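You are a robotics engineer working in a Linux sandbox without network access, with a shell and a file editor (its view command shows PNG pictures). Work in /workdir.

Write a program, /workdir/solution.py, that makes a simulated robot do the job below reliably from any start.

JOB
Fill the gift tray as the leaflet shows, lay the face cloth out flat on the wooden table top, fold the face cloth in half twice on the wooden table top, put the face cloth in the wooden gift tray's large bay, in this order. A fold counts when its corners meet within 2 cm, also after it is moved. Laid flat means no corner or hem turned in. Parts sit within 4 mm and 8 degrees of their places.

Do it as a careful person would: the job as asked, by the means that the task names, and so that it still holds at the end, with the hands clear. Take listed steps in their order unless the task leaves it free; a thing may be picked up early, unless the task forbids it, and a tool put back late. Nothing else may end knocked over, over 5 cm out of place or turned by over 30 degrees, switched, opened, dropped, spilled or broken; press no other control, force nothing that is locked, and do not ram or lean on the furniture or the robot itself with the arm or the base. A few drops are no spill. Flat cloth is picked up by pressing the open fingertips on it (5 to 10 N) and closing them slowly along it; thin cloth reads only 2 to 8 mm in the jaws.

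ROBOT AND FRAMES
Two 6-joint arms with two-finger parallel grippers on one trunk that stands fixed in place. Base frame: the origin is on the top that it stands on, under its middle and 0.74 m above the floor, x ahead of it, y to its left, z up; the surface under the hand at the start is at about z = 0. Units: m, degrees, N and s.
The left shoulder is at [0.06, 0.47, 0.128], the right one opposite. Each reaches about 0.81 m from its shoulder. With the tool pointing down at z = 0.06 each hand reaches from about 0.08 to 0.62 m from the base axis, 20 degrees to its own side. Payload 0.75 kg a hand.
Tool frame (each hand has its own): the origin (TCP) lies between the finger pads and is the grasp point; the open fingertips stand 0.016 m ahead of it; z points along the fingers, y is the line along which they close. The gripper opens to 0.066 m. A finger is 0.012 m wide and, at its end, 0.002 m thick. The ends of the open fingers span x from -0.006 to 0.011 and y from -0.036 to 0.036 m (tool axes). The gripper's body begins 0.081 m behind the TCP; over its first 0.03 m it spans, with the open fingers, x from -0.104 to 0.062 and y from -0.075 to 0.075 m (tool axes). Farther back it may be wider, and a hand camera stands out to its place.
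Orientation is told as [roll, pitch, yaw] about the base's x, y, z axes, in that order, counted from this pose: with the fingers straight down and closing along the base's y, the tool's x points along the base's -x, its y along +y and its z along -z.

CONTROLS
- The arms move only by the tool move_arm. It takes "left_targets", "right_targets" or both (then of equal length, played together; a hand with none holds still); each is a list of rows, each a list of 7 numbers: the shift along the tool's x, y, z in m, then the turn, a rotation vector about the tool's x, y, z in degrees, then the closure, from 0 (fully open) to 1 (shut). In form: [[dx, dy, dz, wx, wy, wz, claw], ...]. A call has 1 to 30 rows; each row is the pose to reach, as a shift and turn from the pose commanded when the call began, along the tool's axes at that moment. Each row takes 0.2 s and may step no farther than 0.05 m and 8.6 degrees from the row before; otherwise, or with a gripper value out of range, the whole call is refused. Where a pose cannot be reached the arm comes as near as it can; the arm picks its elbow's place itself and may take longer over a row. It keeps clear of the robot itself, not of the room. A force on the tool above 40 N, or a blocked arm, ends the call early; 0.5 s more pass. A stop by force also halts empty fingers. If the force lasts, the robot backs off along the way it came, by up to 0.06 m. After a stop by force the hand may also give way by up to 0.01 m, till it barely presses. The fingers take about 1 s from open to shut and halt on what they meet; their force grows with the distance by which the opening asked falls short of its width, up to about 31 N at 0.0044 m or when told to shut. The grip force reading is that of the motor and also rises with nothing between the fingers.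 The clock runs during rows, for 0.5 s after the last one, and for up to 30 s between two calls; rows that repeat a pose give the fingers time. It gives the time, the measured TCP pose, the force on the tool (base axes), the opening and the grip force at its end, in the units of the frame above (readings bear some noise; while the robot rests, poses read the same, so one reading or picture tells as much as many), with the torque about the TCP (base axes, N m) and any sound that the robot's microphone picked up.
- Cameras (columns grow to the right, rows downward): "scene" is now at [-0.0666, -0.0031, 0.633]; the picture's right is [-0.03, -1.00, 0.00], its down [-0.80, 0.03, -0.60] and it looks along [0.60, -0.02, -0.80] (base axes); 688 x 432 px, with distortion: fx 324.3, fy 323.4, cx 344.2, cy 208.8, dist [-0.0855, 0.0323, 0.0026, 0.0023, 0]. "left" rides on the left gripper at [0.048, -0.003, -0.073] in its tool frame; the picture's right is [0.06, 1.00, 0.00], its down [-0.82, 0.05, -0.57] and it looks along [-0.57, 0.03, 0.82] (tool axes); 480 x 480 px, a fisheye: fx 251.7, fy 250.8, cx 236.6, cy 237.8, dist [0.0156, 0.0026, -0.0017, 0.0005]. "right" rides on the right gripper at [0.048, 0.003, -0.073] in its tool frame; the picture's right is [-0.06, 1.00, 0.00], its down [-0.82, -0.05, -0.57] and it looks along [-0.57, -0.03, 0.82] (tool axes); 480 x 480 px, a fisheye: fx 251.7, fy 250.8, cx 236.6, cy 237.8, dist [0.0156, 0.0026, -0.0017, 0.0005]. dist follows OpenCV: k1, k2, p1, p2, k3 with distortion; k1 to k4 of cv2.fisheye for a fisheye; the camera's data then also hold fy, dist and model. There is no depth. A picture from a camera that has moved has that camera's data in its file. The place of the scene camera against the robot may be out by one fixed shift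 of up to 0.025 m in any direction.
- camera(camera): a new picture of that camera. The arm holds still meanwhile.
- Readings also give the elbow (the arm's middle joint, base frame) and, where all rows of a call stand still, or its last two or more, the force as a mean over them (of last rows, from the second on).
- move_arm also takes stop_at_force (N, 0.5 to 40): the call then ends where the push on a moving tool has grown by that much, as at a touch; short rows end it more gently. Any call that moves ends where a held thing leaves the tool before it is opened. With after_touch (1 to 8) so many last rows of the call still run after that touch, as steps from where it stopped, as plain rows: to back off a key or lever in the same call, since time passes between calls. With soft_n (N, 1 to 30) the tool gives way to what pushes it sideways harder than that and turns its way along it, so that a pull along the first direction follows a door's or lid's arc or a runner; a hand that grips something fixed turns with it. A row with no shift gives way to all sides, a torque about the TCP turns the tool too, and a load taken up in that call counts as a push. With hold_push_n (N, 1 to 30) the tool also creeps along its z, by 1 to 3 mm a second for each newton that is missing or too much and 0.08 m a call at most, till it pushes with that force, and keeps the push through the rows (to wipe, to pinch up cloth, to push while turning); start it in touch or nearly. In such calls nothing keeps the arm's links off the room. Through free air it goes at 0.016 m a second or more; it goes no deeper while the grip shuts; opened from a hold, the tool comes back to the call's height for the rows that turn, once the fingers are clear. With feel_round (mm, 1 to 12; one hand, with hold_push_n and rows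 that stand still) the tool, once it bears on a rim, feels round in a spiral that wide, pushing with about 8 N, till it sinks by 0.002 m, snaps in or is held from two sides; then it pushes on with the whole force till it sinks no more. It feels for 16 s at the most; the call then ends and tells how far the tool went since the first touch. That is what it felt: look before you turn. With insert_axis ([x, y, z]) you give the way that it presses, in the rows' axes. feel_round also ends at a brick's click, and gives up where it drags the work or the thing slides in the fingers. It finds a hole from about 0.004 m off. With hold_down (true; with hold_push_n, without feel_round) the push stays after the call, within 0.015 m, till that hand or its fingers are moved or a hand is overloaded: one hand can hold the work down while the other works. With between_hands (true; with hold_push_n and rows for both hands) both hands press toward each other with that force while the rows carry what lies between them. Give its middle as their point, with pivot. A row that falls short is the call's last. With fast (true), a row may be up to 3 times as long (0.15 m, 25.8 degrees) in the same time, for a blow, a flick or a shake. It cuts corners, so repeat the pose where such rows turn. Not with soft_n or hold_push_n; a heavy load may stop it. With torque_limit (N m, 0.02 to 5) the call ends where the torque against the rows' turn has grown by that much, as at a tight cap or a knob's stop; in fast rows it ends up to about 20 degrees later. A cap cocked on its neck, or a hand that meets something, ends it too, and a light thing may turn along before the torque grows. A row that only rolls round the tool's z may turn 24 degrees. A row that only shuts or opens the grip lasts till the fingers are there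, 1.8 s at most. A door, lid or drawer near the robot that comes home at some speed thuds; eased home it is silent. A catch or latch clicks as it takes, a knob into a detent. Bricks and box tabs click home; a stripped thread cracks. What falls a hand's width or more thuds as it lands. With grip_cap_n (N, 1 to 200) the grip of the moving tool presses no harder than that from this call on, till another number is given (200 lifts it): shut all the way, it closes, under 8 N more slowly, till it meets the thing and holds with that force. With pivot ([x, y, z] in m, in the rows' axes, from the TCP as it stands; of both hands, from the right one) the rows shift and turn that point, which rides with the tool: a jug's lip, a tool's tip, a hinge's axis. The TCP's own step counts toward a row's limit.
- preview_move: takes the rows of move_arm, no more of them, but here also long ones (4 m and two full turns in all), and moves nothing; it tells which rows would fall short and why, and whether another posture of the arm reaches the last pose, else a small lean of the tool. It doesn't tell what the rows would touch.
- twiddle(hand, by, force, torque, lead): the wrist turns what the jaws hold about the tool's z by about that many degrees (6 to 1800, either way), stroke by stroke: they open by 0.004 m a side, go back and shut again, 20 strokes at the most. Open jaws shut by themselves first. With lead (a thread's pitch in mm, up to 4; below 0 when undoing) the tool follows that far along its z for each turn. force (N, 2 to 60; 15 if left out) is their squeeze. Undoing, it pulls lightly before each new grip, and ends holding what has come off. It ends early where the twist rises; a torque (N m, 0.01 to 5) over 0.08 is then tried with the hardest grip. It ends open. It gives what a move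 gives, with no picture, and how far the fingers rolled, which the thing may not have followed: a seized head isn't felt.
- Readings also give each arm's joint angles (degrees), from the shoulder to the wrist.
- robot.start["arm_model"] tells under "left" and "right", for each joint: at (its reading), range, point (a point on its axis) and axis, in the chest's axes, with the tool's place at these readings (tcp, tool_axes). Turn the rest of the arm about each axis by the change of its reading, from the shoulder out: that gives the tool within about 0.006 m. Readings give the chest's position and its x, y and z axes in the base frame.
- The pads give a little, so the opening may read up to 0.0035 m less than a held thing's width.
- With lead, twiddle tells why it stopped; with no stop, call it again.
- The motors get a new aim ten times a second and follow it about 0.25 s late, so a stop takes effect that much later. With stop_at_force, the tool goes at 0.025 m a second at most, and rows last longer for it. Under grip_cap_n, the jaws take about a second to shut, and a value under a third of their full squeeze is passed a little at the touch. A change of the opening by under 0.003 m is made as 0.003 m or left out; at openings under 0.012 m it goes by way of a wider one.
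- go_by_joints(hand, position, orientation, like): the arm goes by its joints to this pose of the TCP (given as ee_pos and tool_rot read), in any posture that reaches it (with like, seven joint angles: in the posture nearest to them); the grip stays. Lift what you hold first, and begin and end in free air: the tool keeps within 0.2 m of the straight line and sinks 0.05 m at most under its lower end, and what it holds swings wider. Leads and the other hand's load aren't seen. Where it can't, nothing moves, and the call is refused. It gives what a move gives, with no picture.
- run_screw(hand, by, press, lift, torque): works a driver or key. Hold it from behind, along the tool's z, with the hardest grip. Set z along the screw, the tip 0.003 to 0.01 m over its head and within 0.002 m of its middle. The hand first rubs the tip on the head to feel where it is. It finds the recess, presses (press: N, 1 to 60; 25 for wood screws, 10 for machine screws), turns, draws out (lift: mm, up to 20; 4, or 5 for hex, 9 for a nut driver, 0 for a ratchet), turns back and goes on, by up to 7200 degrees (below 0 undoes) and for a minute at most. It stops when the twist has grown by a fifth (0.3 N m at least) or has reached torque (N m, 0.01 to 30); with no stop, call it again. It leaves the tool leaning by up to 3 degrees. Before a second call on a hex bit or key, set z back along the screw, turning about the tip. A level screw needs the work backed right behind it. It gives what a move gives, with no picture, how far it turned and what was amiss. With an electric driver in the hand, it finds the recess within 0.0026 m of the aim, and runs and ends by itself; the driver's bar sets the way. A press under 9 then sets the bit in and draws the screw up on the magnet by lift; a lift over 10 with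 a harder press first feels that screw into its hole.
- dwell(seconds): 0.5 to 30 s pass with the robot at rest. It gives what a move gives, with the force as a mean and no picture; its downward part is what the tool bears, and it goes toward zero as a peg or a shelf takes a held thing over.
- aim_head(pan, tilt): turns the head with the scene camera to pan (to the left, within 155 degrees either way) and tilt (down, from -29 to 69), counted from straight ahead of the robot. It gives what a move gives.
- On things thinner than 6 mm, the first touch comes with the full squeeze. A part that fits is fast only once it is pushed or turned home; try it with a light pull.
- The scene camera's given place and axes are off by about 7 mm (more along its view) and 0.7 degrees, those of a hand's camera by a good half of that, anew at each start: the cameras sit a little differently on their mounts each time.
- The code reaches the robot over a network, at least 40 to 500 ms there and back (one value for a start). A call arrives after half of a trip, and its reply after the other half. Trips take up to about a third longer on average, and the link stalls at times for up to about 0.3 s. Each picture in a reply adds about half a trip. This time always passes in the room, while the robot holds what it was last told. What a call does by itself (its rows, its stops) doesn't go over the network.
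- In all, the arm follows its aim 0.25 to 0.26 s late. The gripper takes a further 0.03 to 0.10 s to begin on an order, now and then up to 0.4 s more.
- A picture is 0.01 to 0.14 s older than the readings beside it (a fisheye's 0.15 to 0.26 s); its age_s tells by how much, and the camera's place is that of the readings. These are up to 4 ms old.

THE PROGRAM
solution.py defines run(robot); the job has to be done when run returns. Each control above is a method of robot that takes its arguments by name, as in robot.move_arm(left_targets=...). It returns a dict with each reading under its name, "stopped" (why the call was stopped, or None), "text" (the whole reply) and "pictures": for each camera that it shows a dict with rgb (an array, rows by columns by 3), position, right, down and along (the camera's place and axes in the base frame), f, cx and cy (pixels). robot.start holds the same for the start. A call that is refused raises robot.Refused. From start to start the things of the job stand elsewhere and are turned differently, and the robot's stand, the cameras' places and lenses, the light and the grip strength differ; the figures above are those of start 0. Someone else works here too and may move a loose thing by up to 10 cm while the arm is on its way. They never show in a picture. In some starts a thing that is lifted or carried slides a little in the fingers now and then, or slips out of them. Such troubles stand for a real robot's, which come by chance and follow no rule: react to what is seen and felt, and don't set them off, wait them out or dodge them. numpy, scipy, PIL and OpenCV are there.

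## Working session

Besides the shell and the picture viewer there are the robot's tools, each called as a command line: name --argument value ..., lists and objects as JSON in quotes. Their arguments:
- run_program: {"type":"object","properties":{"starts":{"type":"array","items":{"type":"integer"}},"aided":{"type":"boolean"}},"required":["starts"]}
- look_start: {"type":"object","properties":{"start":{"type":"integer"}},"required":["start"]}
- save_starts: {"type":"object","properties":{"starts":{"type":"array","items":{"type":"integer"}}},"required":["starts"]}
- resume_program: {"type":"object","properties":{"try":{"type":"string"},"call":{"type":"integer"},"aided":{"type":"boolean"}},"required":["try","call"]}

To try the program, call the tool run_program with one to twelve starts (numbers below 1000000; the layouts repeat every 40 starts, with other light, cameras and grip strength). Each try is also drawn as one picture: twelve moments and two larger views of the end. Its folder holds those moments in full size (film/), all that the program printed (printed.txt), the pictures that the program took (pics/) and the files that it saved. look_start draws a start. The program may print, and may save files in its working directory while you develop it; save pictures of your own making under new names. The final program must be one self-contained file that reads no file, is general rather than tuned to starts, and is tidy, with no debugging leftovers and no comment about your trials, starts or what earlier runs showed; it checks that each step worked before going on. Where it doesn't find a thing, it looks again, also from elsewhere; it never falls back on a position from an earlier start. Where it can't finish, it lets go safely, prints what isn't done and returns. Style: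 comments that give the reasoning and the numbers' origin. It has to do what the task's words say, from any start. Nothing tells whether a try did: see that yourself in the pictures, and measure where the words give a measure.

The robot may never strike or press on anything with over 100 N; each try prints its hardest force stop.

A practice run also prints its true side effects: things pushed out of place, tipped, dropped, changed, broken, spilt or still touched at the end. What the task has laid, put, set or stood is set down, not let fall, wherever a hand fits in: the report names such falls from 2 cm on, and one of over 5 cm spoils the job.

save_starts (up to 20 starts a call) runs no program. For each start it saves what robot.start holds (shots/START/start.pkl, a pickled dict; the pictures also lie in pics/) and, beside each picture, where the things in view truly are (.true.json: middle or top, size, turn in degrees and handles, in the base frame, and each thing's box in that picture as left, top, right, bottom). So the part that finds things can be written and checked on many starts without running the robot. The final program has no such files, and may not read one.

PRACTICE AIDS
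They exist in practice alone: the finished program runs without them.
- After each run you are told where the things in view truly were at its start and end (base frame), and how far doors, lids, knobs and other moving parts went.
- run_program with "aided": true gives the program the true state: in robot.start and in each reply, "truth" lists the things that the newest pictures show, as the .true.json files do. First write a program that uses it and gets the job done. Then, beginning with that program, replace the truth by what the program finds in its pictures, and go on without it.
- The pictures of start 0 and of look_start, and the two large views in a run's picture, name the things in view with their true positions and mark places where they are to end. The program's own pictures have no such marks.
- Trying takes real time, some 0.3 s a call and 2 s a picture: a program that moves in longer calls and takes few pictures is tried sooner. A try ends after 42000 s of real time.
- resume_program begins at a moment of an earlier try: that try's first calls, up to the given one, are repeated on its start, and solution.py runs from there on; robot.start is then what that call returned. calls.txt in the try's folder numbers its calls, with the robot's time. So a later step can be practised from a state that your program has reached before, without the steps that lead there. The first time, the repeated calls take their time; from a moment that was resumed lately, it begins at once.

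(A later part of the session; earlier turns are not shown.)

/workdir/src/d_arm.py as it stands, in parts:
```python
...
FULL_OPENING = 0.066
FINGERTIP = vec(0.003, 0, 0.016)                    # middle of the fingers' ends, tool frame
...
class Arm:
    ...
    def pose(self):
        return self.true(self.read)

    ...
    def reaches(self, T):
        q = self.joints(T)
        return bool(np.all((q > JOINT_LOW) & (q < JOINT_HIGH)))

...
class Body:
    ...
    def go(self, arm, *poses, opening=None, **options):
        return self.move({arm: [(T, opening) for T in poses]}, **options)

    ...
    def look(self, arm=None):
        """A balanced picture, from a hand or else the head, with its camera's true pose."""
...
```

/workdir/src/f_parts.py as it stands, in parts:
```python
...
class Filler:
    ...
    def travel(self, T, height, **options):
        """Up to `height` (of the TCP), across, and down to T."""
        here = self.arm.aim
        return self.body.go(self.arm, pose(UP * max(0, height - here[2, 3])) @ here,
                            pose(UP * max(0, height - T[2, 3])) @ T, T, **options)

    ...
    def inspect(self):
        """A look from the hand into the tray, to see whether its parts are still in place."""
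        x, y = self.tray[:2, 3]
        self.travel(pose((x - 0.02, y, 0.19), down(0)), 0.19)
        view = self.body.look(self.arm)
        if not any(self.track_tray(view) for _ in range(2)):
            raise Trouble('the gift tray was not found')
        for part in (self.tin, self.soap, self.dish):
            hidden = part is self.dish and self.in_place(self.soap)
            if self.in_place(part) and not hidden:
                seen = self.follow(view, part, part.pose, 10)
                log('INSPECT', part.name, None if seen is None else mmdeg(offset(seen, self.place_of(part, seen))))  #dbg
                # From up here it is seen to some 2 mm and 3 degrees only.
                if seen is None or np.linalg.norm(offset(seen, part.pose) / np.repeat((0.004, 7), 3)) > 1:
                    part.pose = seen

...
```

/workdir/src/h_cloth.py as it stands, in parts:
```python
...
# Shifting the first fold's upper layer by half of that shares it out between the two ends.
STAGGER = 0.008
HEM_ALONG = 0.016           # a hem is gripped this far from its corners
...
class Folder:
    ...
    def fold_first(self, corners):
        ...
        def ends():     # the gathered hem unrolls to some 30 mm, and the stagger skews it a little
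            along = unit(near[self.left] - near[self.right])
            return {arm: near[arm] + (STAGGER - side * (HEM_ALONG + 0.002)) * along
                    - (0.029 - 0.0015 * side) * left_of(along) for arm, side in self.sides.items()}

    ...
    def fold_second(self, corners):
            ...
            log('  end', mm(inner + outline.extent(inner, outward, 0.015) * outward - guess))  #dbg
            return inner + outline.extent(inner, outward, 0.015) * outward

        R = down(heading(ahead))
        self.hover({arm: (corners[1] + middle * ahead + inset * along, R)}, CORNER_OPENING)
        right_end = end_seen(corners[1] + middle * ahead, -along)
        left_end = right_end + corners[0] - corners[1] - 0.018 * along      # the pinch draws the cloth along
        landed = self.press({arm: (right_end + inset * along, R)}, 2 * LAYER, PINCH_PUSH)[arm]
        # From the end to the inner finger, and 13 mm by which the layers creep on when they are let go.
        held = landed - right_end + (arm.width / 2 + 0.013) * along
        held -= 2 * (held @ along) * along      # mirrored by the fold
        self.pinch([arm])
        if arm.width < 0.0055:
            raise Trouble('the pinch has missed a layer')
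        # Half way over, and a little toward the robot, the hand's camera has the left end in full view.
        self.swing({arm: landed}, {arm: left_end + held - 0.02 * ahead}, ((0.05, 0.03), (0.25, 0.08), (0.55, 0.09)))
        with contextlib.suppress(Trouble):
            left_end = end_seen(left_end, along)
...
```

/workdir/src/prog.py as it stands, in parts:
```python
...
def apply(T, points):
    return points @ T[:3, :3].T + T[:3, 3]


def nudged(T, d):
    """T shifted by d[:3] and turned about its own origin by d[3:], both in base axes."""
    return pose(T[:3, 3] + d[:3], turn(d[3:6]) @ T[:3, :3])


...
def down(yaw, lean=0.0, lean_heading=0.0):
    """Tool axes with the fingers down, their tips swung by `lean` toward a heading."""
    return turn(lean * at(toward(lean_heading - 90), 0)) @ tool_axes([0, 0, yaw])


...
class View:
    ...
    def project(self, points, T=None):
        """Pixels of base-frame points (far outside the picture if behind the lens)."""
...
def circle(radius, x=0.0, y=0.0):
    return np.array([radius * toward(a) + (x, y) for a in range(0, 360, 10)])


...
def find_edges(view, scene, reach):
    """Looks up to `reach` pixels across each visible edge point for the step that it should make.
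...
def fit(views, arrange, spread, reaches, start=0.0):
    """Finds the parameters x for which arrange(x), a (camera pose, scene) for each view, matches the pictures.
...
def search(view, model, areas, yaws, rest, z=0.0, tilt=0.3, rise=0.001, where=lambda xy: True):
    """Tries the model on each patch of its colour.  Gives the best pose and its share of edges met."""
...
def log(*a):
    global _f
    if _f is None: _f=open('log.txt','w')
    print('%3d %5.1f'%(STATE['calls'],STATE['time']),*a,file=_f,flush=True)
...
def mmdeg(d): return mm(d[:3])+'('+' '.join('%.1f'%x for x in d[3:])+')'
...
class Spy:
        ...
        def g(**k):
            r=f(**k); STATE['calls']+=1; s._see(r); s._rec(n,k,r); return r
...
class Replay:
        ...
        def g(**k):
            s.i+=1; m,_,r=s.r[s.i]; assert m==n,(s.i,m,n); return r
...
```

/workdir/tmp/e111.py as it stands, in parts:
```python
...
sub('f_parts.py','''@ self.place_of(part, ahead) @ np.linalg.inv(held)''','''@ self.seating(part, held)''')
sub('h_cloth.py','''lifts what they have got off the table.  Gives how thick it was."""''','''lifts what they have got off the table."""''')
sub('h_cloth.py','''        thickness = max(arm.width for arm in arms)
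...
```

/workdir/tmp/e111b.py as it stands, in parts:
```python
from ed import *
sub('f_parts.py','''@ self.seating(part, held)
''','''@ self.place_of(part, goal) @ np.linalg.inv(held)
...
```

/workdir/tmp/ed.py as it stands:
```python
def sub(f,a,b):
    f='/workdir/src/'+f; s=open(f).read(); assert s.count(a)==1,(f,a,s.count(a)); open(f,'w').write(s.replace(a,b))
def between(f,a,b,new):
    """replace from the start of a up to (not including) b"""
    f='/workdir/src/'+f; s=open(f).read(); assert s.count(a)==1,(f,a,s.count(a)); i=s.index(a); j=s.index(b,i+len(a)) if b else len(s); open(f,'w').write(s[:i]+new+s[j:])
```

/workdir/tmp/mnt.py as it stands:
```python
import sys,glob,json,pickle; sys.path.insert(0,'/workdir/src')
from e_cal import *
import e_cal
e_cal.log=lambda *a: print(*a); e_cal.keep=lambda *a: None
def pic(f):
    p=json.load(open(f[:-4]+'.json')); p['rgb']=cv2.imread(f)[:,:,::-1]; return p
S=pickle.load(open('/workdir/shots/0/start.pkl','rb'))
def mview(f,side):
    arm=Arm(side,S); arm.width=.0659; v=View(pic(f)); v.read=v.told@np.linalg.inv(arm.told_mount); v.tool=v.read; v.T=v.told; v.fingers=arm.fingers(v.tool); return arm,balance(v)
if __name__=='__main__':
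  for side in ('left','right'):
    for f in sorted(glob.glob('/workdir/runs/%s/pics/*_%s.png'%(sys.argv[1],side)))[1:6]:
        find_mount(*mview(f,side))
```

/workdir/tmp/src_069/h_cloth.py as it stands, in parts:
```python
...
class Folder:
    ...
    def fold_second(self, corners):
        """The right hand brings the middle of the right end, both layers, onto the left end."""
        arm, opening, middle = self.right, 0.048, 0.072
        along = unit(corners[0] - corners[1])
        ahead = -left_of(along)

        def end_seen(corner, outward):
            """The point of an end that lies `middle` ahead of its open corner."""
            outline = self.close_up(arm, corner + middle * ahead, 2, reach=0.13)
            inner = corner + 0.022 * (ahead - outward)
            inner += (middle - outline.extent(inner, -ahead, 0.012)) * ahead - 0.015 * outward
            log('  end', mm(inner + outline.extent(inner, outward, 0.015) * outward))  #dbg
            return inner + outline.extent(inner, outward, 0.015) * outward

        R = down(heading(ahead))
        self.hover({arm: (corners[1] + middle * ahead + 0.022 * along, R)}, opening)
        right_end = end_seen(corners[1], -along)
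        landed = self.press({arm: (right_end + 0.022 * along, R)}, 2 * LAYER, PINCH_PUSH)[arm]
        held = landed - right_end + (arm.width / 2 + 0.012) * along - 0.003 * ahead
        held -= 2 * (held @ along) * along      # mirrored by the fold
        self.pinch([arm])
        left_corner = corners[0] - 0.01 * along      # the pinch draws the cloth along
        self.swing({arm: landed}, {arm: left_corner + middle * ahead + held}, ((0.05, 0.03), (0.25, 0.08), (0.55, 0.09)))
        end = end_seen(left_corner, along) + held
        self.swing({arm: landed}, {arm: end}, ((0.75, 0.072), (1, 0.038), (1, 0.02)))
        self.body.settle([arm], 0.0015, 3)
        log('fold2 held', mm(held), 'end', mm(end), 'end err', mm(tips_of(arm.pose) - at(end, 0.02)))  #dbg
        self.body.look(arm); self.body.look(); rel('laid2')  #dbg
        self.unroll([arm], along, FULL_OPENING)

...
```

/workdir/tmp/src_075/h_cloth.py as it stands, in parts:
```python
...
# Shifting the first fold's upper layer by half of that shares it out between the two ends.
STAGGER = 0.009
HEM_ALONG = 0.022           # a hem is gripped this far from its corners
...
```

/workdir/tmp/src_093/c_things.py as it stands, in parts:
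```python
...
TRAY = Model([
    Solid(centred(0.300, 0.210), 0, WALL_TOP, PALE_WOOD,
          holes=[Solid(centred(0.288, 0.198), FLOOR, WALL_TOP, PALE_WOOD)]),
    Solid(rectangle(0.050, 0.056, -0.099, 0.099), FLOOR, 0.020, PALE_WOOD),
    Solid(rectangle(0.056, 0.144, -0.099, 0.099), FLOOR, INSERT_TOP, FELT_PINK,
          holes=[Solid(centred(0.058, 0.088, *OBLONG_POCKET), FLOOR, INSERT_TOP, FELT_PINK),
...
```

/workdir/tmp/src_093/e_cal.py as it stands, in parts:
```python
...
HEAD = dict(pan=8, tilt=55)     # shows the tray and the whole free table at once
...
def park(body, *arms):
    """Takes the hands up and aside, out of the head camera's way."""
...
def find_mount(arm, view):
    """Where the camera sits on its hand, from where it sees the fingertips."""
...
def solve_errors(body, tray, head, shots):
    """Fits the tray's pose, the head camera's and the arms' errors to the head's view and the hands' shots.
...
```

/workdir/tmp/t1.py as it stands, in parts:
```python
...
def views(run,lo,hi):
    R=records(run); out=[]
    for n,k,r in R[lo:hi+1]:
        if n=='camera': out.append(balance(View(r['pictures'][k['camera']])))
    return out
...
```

View /workdir/tmp/m.png

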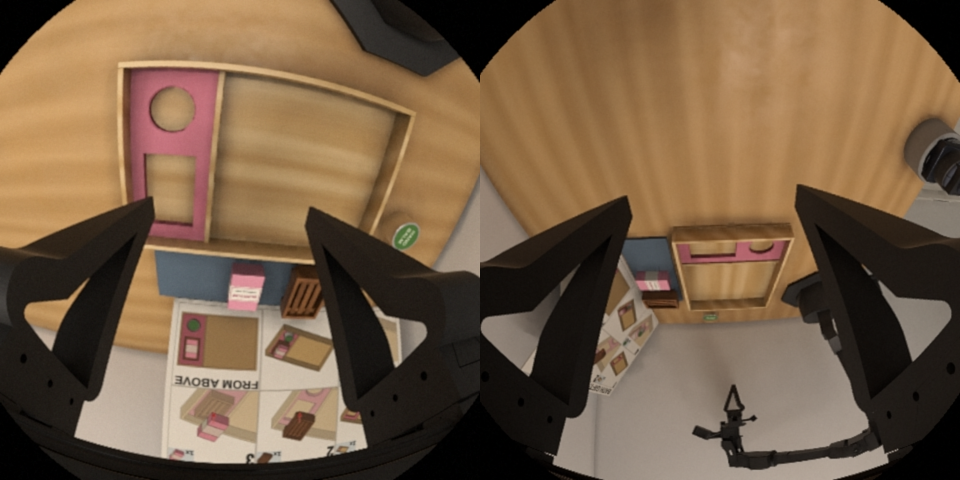

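```bash
cd /workdir && sed -i 's/^e_cal.log=/e_cal.mm=lambda x:(np.array(x)*1000).round(1); e_cal.log=/' tmp/mnt.py && python3 tmp/mnt.py 113_start162; cat runs/*/log.txt | grep " mount " | awk '{print $4,$5,$6,$7,$8}' | tr -d '[]' | sort -u > tmp/mounts.txt; python3 -c "
import numpy as np
R=[l.split() for l in open('/workdir/tmp/mounts.txt')]
for s in ('left','right'):
    A=np.array([[float(x) for x in r[1:]] for r in R if r[0]==s and len(r)==5]); print(s,len(A),A.mean(0).round(2),A.std(0).round(2),A.min(0),A.max(0),(A[:,3]<.7).sum())"
```

```text
mount left [ 5.9  3.5 -2.8] 0.68
mount left [ 5.7  3.5 -4.1] 0.69
mount left [ 5.7  3.5 -4.2] 0.50
mount left [ 5.9  3.5 -2.9] 0.70
mount left [ 5.7  3.5 -4.1] 0.66
mount right [-1.9  1.8  2.8] 0.49
mount right [-0.5  1.7 10.4] 0.32
mount right [-2.1  1.9  1.6] 0.42
mount right [-1.9  1.8  2.9] 0.53
mount right [-2.5  1.9  0. ] 0.27
left 202 [-1.26  1.58 -0.62  0.93] [3.72 2.46 5.09 0.07] [ -7.9   -5.5  -10.3    0.71] [10.2  6.7 14.1  1. ] 0
right 198 [-0.88  0.95 -0.19  0.85] [2.91 2.32 3.96 0.1 ] [-9.1  -5.9  -9.5   0.43] [6.5 6.8 9.9 1. ] 20
```

```bash
cd /workdir && cat > tmp/mnt2.py <<'E'
from mnt import *
def f6(arm,view):
    def mount(x): return nudged(arm.told_mount,x)
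    x,[(share,n)]=fit([view],lambda x:[(view.tool@mount(x),view.fingers)],[0.005]*3+[0.4]*3,(30,20,12,6,3,2))
    return x,share,n
for side in ('left','right'):
    for f in sorted(glob.glob('/workdir/runs/%s/pics/*_%s.png'%(sys.argv[1],side)))[1:6]:
        arm,v=mview(f,side); x,s,n=f6(arm,v); print(side,(x[:3]*1000).round(1),x[3:].round(2),'%.2f'%s,n)
arm,v=mview(sorted(glob.glob('/workdir/runs/%s/pics/*_right.png'%sys.argv[1]))[1],'right'); f6(arm,v)
pts,nrm,found,w=find_edges(v,v.fingers,3); P=v.project(apply(v.tool,pts))
im=cv2.resize(v.rgb[170:290,60:420,::-1].clip(0,255).astype(np.uint8),None,fx=4,fy=4,interpolation=cv2.INTER_CUBIC)
for p,q in zip(P,found):
    cv2.circle(im,tuple(((p+.5-(60,170))*4).astype(int)),1,(0,255,0),-1)
    if np.isfinite(q).all(): cv2.circle(im,tuple(((q+.5-(60,170))*4).astype(int)),1,(0,0,255),-1)
cv2.imwrite('/workdir/tmp/m.png',im)
E
cd tmp && python3 mnt2.py 113_start162
```

```text
left [ 5.7  2.8 -3.4] [ 0.01  0.07 -0.53] 0.79 81
left [ 5.7  2.5 -3.5] [-0.03  0.04 -0.67] 0.94 96
left [ 5.8  3.1 -3.6] [ 0.05 -0.04 -0.32] 0.57 58
left [ 5.7  2.6 -3.6] [ 0.01  0.1  -0.62] 0.95 97
left [ 5.8  2.7 -3.5] [-0.01 -0.03 -0.56] 0.74 75
right [-1.8  2.1  2.6] [-0.16 -0.18  0.34] 0.50 51
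right [-0.4  1.7 10.6] [-0.15 -0.12  0.05] 0.33 34
right [-1.8  1.9  1.9] [-0.07 -0.25  0.1 ] 0.44 45
right [-1.8  2.   2.7] [-0.16 -0.23  0.27] 0.48 49
right [-2.3  1.8  0.7] [-0.1  -0.12  0.02] 0.30 31
```

View /workdir/tmp/m.png

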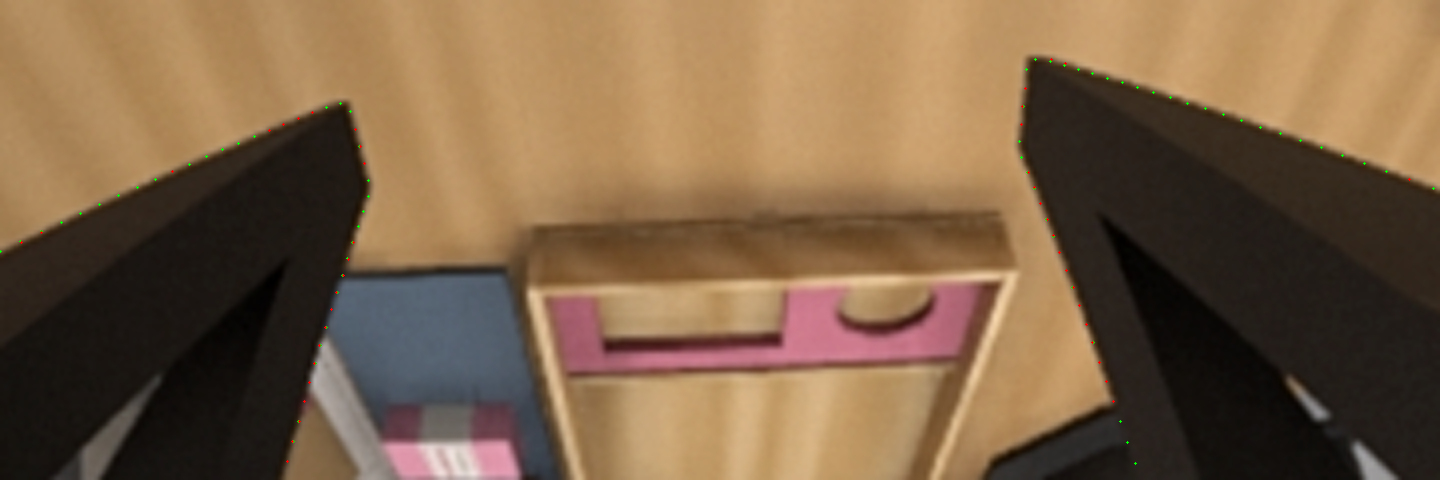

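```bash
cd /workdir && sed -n 112,116p src/b_fit.py; grep -n "BLACK" src/[abc]_*.py | head -3; cat > tmp/mnt3.py <<'E'
from mnt import *
import copy,os,re
def f6(arm,views,rot):
    view=copy.copy(views[0]); view.rgb=np.max([v.rgb for v in views],(0,3))[...,None].repeat(3,-1)
    def mount(x): return nudged(arm.told_mount,x)
    x,[(share,n)]=fit([view],lambda x:[(view.tool@mount(x),view.fingers)],[0.005]*3+[rot]*3,(30,20,12,6,3,2))
    return apply(np.linalg.inv(mount(x)),FINGERTIP),share,x
def f3(arm,view):
    x,[(share,n)]=fit([view],lambda x:[(view.tool@pose(x)@arm.told_mount,view.fingers)],[0.005]*3,(30,20,12,6,3,2))
    return apply(np.linalg.inv(pose(x)@arm.told_mount),FINGERTIP),share
seen={}; R=[]
for d in sorted(glob.glob('/workdir/runs/*_start*'),reverse=True):
    s=d.split('start')[1]
    if s in seen or int(d.split('/')[-1][:3])<64: continue
    F={side:[f for f in sorted(glob.glob(d+'/pics/*_%s.png'%side)) if 0<int(os.path.basename(f).split('_')[0])<42] for side in ('left','right')}
    if len(F['left'])<4 or len(F['right'])<3: continue
    seen[s]=1
    for side in F:
        V=[mview(f,side) for f in F[side]]; arm=V[0][0]; V=[v for _,v in V]
        a,sa=f3(arm,V[0]); b,sb,x=f6(arm,V,.4); R.append((int(s),side=='right',sa,sb,*((b-a)*1000),*x[3:]))
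R=np.array(R); np.set_printoptions(suppress=True,precision=2,linewidth=150)
print(len(R)); print(R.mean(0)); print(R.std(0)); print(R[np.argsort(R[:,3])[:5]]); print(R[np.argsort(-np.linalg.norm(R[:,4:7],axis=1))[:6]])
E
cd tmp && time python3 mnt3.py
```

```text
def looks(rgb):
    """Hue and a little of the brightness: shadows change the latter, so it counts less."""
    return np.concatenate([unit(rgb + HAZE), 0.12 * np.log(rgb.sum(-1, keepdims=True) + 3 * HAZE)], -1)


src/c_things.py:8:GREEN, SILVER, BLACK = (82, 122, 66), (175, 170, 165), (36, 33, 30)
src/c_things.py:87:    return Model([Solid(section(z0, side), z0, z1, BLACK, top=section(z1, side)) for side in (1, -1)], 0.002)
250
[70.92  0.5   0.89  0.99 -0.04 -0.04 -0.03 -0.05 -0.06  0.05]
[48.22  0.5   0.1   0.02  0.16  0.16  0.17  0.23  0.22  0.26]
[[ 58.     1.     0.91   0.93  -0.09  -0.03   0.05   0.12   0.07   0.24]
 [ 10.     1.     0.88   0.93  -0.15  -0.06  -0.02  -0.05  -0.08   0.22]
 [124.     1.     0.91   0.94  -0.1   -0.12  -0.     0.07  -0.24   0.18]
 [ 90.     1.     0.9    0.94  -0.17  -0.12  -0.05  -0.03  -0.25   0.25]
 [ 71.     1.     0.89   0.94  -0.18  -0.09  -0.08  -0.2   -0.15   0.18]]
[[ 60.     0.     0.71   1.    -0.37   0.49  -0.8   -0.39  -0.28   0.49]
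 [ 84.     1.     0.66   0.98  -0.47  -0.64   0.53  -0.42  -0.04   0.61]
 [109.     1.     0.71   0.98   0.41   0.6   -0.59   0.32   0.1   -0.57]
 [ 61.     0.     0.74   1.    -0.32   0.45  -0.72  -0.73  -0.1    0.21]
 [ 15.     1.     0.69   0.98  -0.38  -0.57   0.55   0.07  -0.04   0.73]
 [ 88.     1.     0.79   1.    -0.39   0.24  -0.73  -0.29  -0.5    0.41]]
real	0m45.479s
user	0m42.588s
sys	0m0.709s
```

```bash
cd /workdir/tmp && cat > e114.py <<'E'
from ed import *
between('e_cal.py','def find_mount','def solve_errors','''def find_mount(arm, views):
    """Where the camera sits on its hand, from where it sees the fingertips.  False if they don't fit."""
    # The fingers alone stay dark in every picture; grey, since they mirror the table's colour.
    silhouette = copy.copy(views[0])
    silhouette.rgb = np.dstack([np.max([view.rgb for view in views], (0, 3))] * 3)
    x, [(share, _)] = fit([silhouette], lambda x: [(silhouette.tool @ nudged(arm.told_mount, x), silhouette.fingers)],
                          [0.005] * 3 + [0.4] * 3, (30, 20, 12, 6, 3, 2))
    log('mount', arm.side, mmdeg(x), '%.2f' % share)  #dbg
    arm.mount = nudged(arm.told_mount, x)
    for view in views:
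        view.T = view.tool @ arm.mount
    return share > 0.6


''')
between('e_cal.py','        shots, mounted = [], set()','        if tray is not None:\n            return tray','''        shots, mounted = [], True
        for arm in body.arms:
            for T in [pose(p, R) for p, R in stations[arm] if arm.reaches(pose(p, R))]:
                body.go(arm, T, opening=FULL_OPENING)
                shots.append((arm, body.look(arm)))
            mounted &= find_mount(arm, [view for hand, view in shots if hand is arm])
            park(body, arm)
        body.robot.aim_head(**HEAD)
        tray = solve_errors(body, tray, body.look(), shots) if mounted else None
''')
E
python3 e114.py; cd ..; sed -n 1,22p src/a_geom.py; cat runs/*/log.txt | grep " met " | sed 's/.* met //; s/ tray.*//' | sort -u | python3 -c "
import sys,numpy as np
A=[[float(x.split('/')[0]) for x in l.split()] for l in sys.stdin]; A=np.array([a for a in A if len(a)==9]); print(len(A),A.mean(0).round(2),A.min(0),np.sort(A.min(1))[:12])"
```

```text
"""Fills the gift tray, spreads the face cloth, folds it twice and lays it in the tray's large bay.

1. The cameras and arms are calibrated on the tray, since their readings are off by more than its pockets allow.
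2. The left hand sets the soap dish, the soap and the tin into their places, watching part and pocket in one
   picture.  A part that has been moved or has slipped is sought again and, if it has fallen over, set upright.
3. Both hands hang the cloth up by a hem and lay it out, then fold it toward the robot.  The right hand folds
   it once more, and the left one tows it into the bay.

Each step is chosen by a fresh look at how things lie, so one that has not worked is done again.
"""
import contextlib
import itertools

import cv2
import numpy as np
from scipy.optimize import least_squares
from scipy.spatial.transform import Rotation

# ----------------------------------------------------------------------------
# Geometry.  Poses are 4 x 4 matrices in the base frame; angles are degrees.
# ----------------------------------------------------------------------------
FINGERS_DOWN = np.diag([-1.0, 1.0, -1.0])     # tool axes at roll = pitch = yaw = 0
262 [0.74 0.79 0.82 0.84 0.8  0.76 0.69 0.73 0.77] [0.67 0.73 0.75 0.73 0.69 0.69 0.49 0.62 0.66] [0.49 0.49 0.61 0.62 0.62 0.62 0.63 0.63 0.63 0.63 0.63 0.64]
```

```bash
cd /workdir && cat tmp/last.py; python3 tmp/last.py 113
```

```text
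import sys,glob,cv2,numpy as np
ims=[]
for d in sorted(glob.glob('/workdir/runs/%s_*'%sys.argv[1])):
    f=sorted(glob.glob(d+'/pics/*_left.png'))[-int(sys.argv[2]) if len(sys.argv)>2 else -2]
    im=cv2.imread(f)[60:400,70:410].copy(); cv2.putText(im,d.split('start')[-1],(4,18),0,.6,(0,255,255),2); ims.append(im)
while len(ims)%4: ims.append(np.zeros_like(ims[0]))
cv2.imwrite('/workdir/tmp/m.png',np.vstack([np.hstack(ims[i:i+4]) for i in range(0,len(ims),4)]))
```

View /workdir/tmp/m.png

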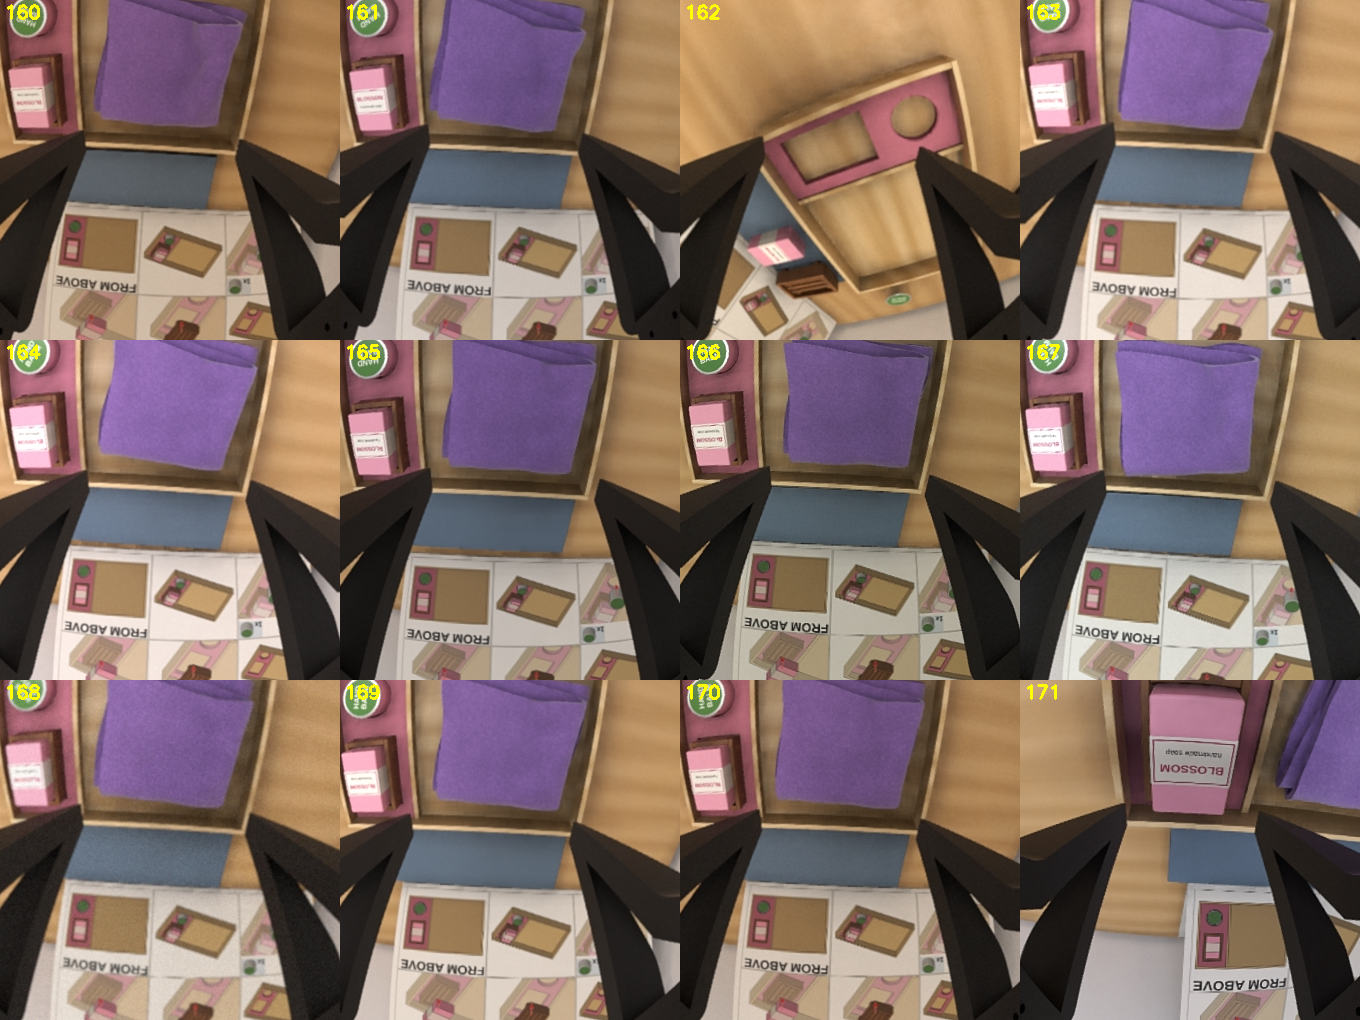

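```bash
cd /workdir && sed -i 's/^import contextlib$/import contextlib\nimport copy/' src/a_geom.py; cat > tmp/st.py <<'E'
import sys,re,glob,numpy as np,ast
def rel(l):
    m=re.search(r'REL (\w+) (\[\[.*?\]\]) \[(.*?)\]',l); c3=np.array([float(x) for x in m[3].split()]); return np.vstack([np.array(ast.literal_eval(m[2]))+c3,c3])
rows=[];names=[]
for run in sys.argv[1:]:
  for d in sorted(glob.glob('/workdir/runs/%s*/log.txt'%run)):
    L=open(d).read().split('\n'); g=lambda t:[l for l in L if 'REL '+t in l]
    if not(g('step1') and g('step2') and g('stowed')): continue
    A,B,C=rel(g('step1')[-1]),rel(g('step2')[-1]),rel(g('stowed')[-1])
    y=(A[3]-A[0])[:2]; y/=np.linalg.norm(y); M=np.array([[y[1],-y[0]],y]); N=np.array([[0,1],[-1,0]])
    sp=lambda P:max(np.linalg.norm((a-b)[:2]) for a in P for b in P)
    rows.append(np.r_[M@(A[1]-A[0])[:2],M@(A[2]-A[3])[:2],np.ravel([M@(B[k]-B[3])[:2] for k in range(3)]),sp(B),np.ravel([N@(C[k]-C[3])[:2] for k in range(3)]),sp(C)]); names.append(d.split('/')[-2].replace('_start','/'))
print('F1 c1-c0   c2-c3 | F2  c0      c1      c2   sp | bay c0      c1      c2   sp')
R=np.array(rows)
for r,n in zip(R,names): print(''.join('%4.0f'%x for x in r),n)
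print(''.join('%4.0f'%x for x in R.mean(0)),'mean'); print(''.join('%4.1f'%x for x in R.std(0)),'sd')
E
python3 tmp/st.py 107 110 111; ls runs/113_start171/pics/*.png | tail -16 | xargs -n1 basename | tr '\n' ' '
```

```text
F1 c1-c0   c2-c3 | F2  c0      c1      c2   sp | bay c0      c1      c2   sp
  -2  11   1   6   1  -2  -1  10  -4   7  12   0   0   2  11   3  10  11 107/120
  -1   8  -2   7  -6   4  -6  17  -6   7  18  -6   9  -2  21   1  15  21 107/128
  -8  13  -1   9   5  -0  -2   9  -2  10  12   8   6   5  15   4  17  17 107/153
   0  10  -1   5  -4  -4  -4   9  -4   6  13  -2   0   3  12   6  10  13 107/29
   1  14  -1   7   2   2   0   9  -5   7   9   4   3  10  12   5  12  16 107/43
   2   8  -0   7  -6   4  -4  16  -5   8  16  -4   6   2  17   5  11  17 107/44
  -4  10  -2   8   2  -3  -2   9  -5   8  13   5   2   4  11   3  12  12 107/45
  -1  10  -2   9   2  -3   0   8  -5   9  14   2  -1   8   9   5  13  14 107/46
  -5  10  -1   8   3  -2  -1  10  -4   8  13   6   0   4  10   3  12  12 107/49
  -1   9  -5   7  -2  -5  -5   6  -7   8  14   5   3   5  12   4  14  15 107/68
  -3  12   0   9   5  -0  -1   8  -3  10  13  21   6  10  16   8  18  22 107/74
   3  11  -1  10   1  -0   0  10  -4   9  10   3   8  11  17   7  16  20 107/75
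   0   8   0   8   2  16   0  26  -4   7  26   1   8   0  22   1   7  22 110/42
  -2  13   0   7  -1   9  -1  19  -3   8  19  -7  -1  -4  13   3   9  14 110/48
  -3  13   0   9   4   2  -2  12  -2  10  12   8   1   2  12   2  12  13 110/54
   1  13   1   7  -2   0   0   7  -4   7   8   0  -1   6  11   3  12  13 110/57
  -3  12   0   8  -1  -3  -2   8  -3   8  11  -2  -3   1   8   2  10  14 110/58
   5  11  -1   7  -7  -2  -5   9  -5   7  11   2   0   7  10   5  10  12 110/61
   1  11   2   8  -0   2   2  15  -2   8  15  -2  -3   7  10   3   9  16 110/63
   4  11  -3   3  -5  -6  -5   2  -7   3   9  -2  -3   5   8   3   9  13 110/64
  -2  12  -2   8  -2   0  -6  12  -4   9  13  -3  -2  -1  12   3  11  14 110/66
  -1   9  -2   6  -5  -4  -4   8  -4   7  12  -8  -6  -3   7  -1   6  14 110/67
  -0  12  -1   8   0  -3  -2   6  -4   8  12   1  -1   2   8   4  12  13 110/70
  -2  11   2   8   3  -1   1   9   0   9  10   8   5   9  15  10  14  17 111/115
  -4  10  -1  10   5  -2   2  10  -4  11  16  14  -1   7  10   3  14  19 111/155
  -1  11  -4   8  -2   0  -2  12  -7   8  12  -1   1   3  12   0  13  13 111/42
   3  11  -2  10   1  -0   1   7  -4  10  11   4   0   8   8   2  11  11 111/48
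   1  11   1   9   1  -0   1  10  -2   9  10   0  -2   6  11   4  13  16 111/75
  -1  11  -1   8  -0  -0  -2  10  -4   8  13   2   1   4  12   4  12  15 mean
 2.8 1.6 1.7 1.5 3.5 4.3 2.3 4.6 1.6 1.5 3.5 6.1 3.8 3.9 3.7 2.3 2.7 3.1 sd
250_right.png 260_scene.png 263_right.png 275_right.png 284_scene.png 287_left.png 294_scene.png 301_left.png 304_left.png 308_left.png 314_left.png 319_left.png 327_left.png 331_left.png 336_left.png 339_left.png 
```

```bash
cd /workdir && python3 -c "
import cv2,numpy as np,glob
print(' '.join(f.split('/')[-1][:5] for f in sorted(glob.glob('runs/113_start171/pics/*.png'))))
I=[cv2.imread('runs/113_start171/pics/%s_left.png'%n)[20:400,50:430] for n in ('304','308','314','327','331','336','339')]
I.append(np.zeros_like(I[0]))
cv2.imwrite('tmp/m.png',np.vstack([np.hstack(I[:4]),np.hstack(I[4:])]))"
```

```text
000_l 000_r 000_s 006_s 009_l 013_l 017_l 020_l 024_l 030_r 034_r 037_r 042_s 046_s 049_l 062_l 071_s 075_l 079_l 083_l 087_l 096_l 102_l 106_l 110_l 115_l 119_l 126_l 132_l 137_l 140_l 146_l 149_l 157_l 163_l 169_l 173_l 178_l 181_l 186_s 189_r 203_s 206_l 207_r 231_s 232_s 235_l 236_r 249_l 250_r 260_s 263_r 275_r 284_s 287_l 294_s 301_l 304_l 308_l 314_l 319_l 327_l 331_l 336_l 339_l
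```

View /workdir/tmp/m.png

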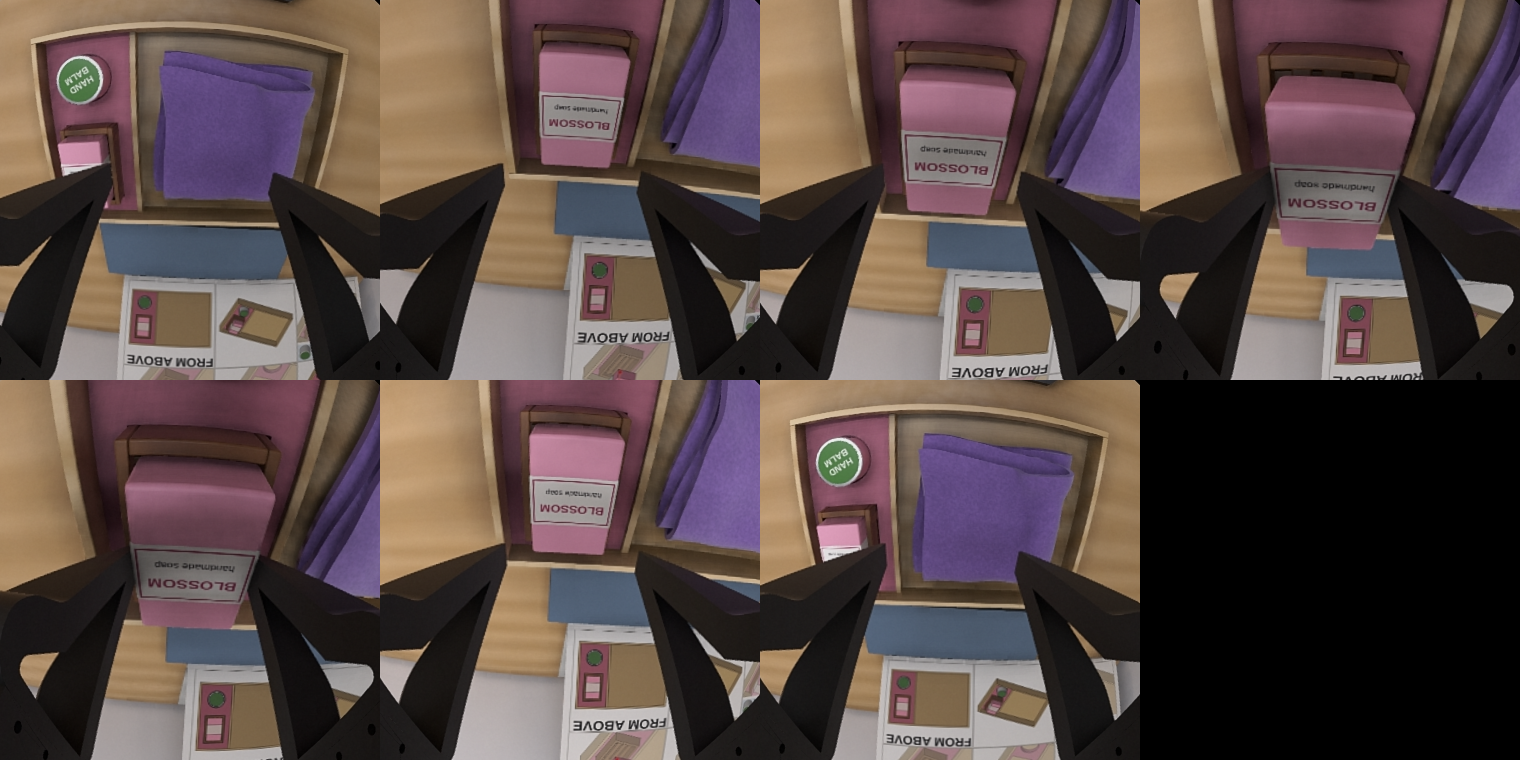

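```bash
cd /workdir/tmp && grep -n "TRAY = " -A12 ../src/c_things.py | grep -n pivot; cat > e114b.py <<'E'
from ed import *
sub('f_parts.py','''        x, y = self.tray[:2, 3]
        self.travel(pose((x - 0.02, y, 0.19), down(0)), 0.19)
''','''        x, y, _ = apply(self.tray, TRAY.pivot)      # right over the pockets, so that the fingers hide nothing
        self.travel(pose((x + 0.025, y, 0.16), down(0)), 0.16, opening=FULL_OPENING)
''')
sub('h_cloth.py','STAGGER = 0.008','STAGGER = 0.009')
sub('h_cloth.py','and 13 mm by which','and 12 mm by which')
sub('h_cloth.py','arm.width / 2 + 0.013','arm.width / 2 + 0.012')
sub('h_cloth.py','(0.029 - 0.0015 * side)','(0.028 - 0.0015 * side)')
E
python3 e114b.py; cd ..; python3 build.py dev
```

```text
8:60-], spacing=0.004, own=is_pink, pivot=(0.100, 0, INSERT_TOP), radius=0.125)
```

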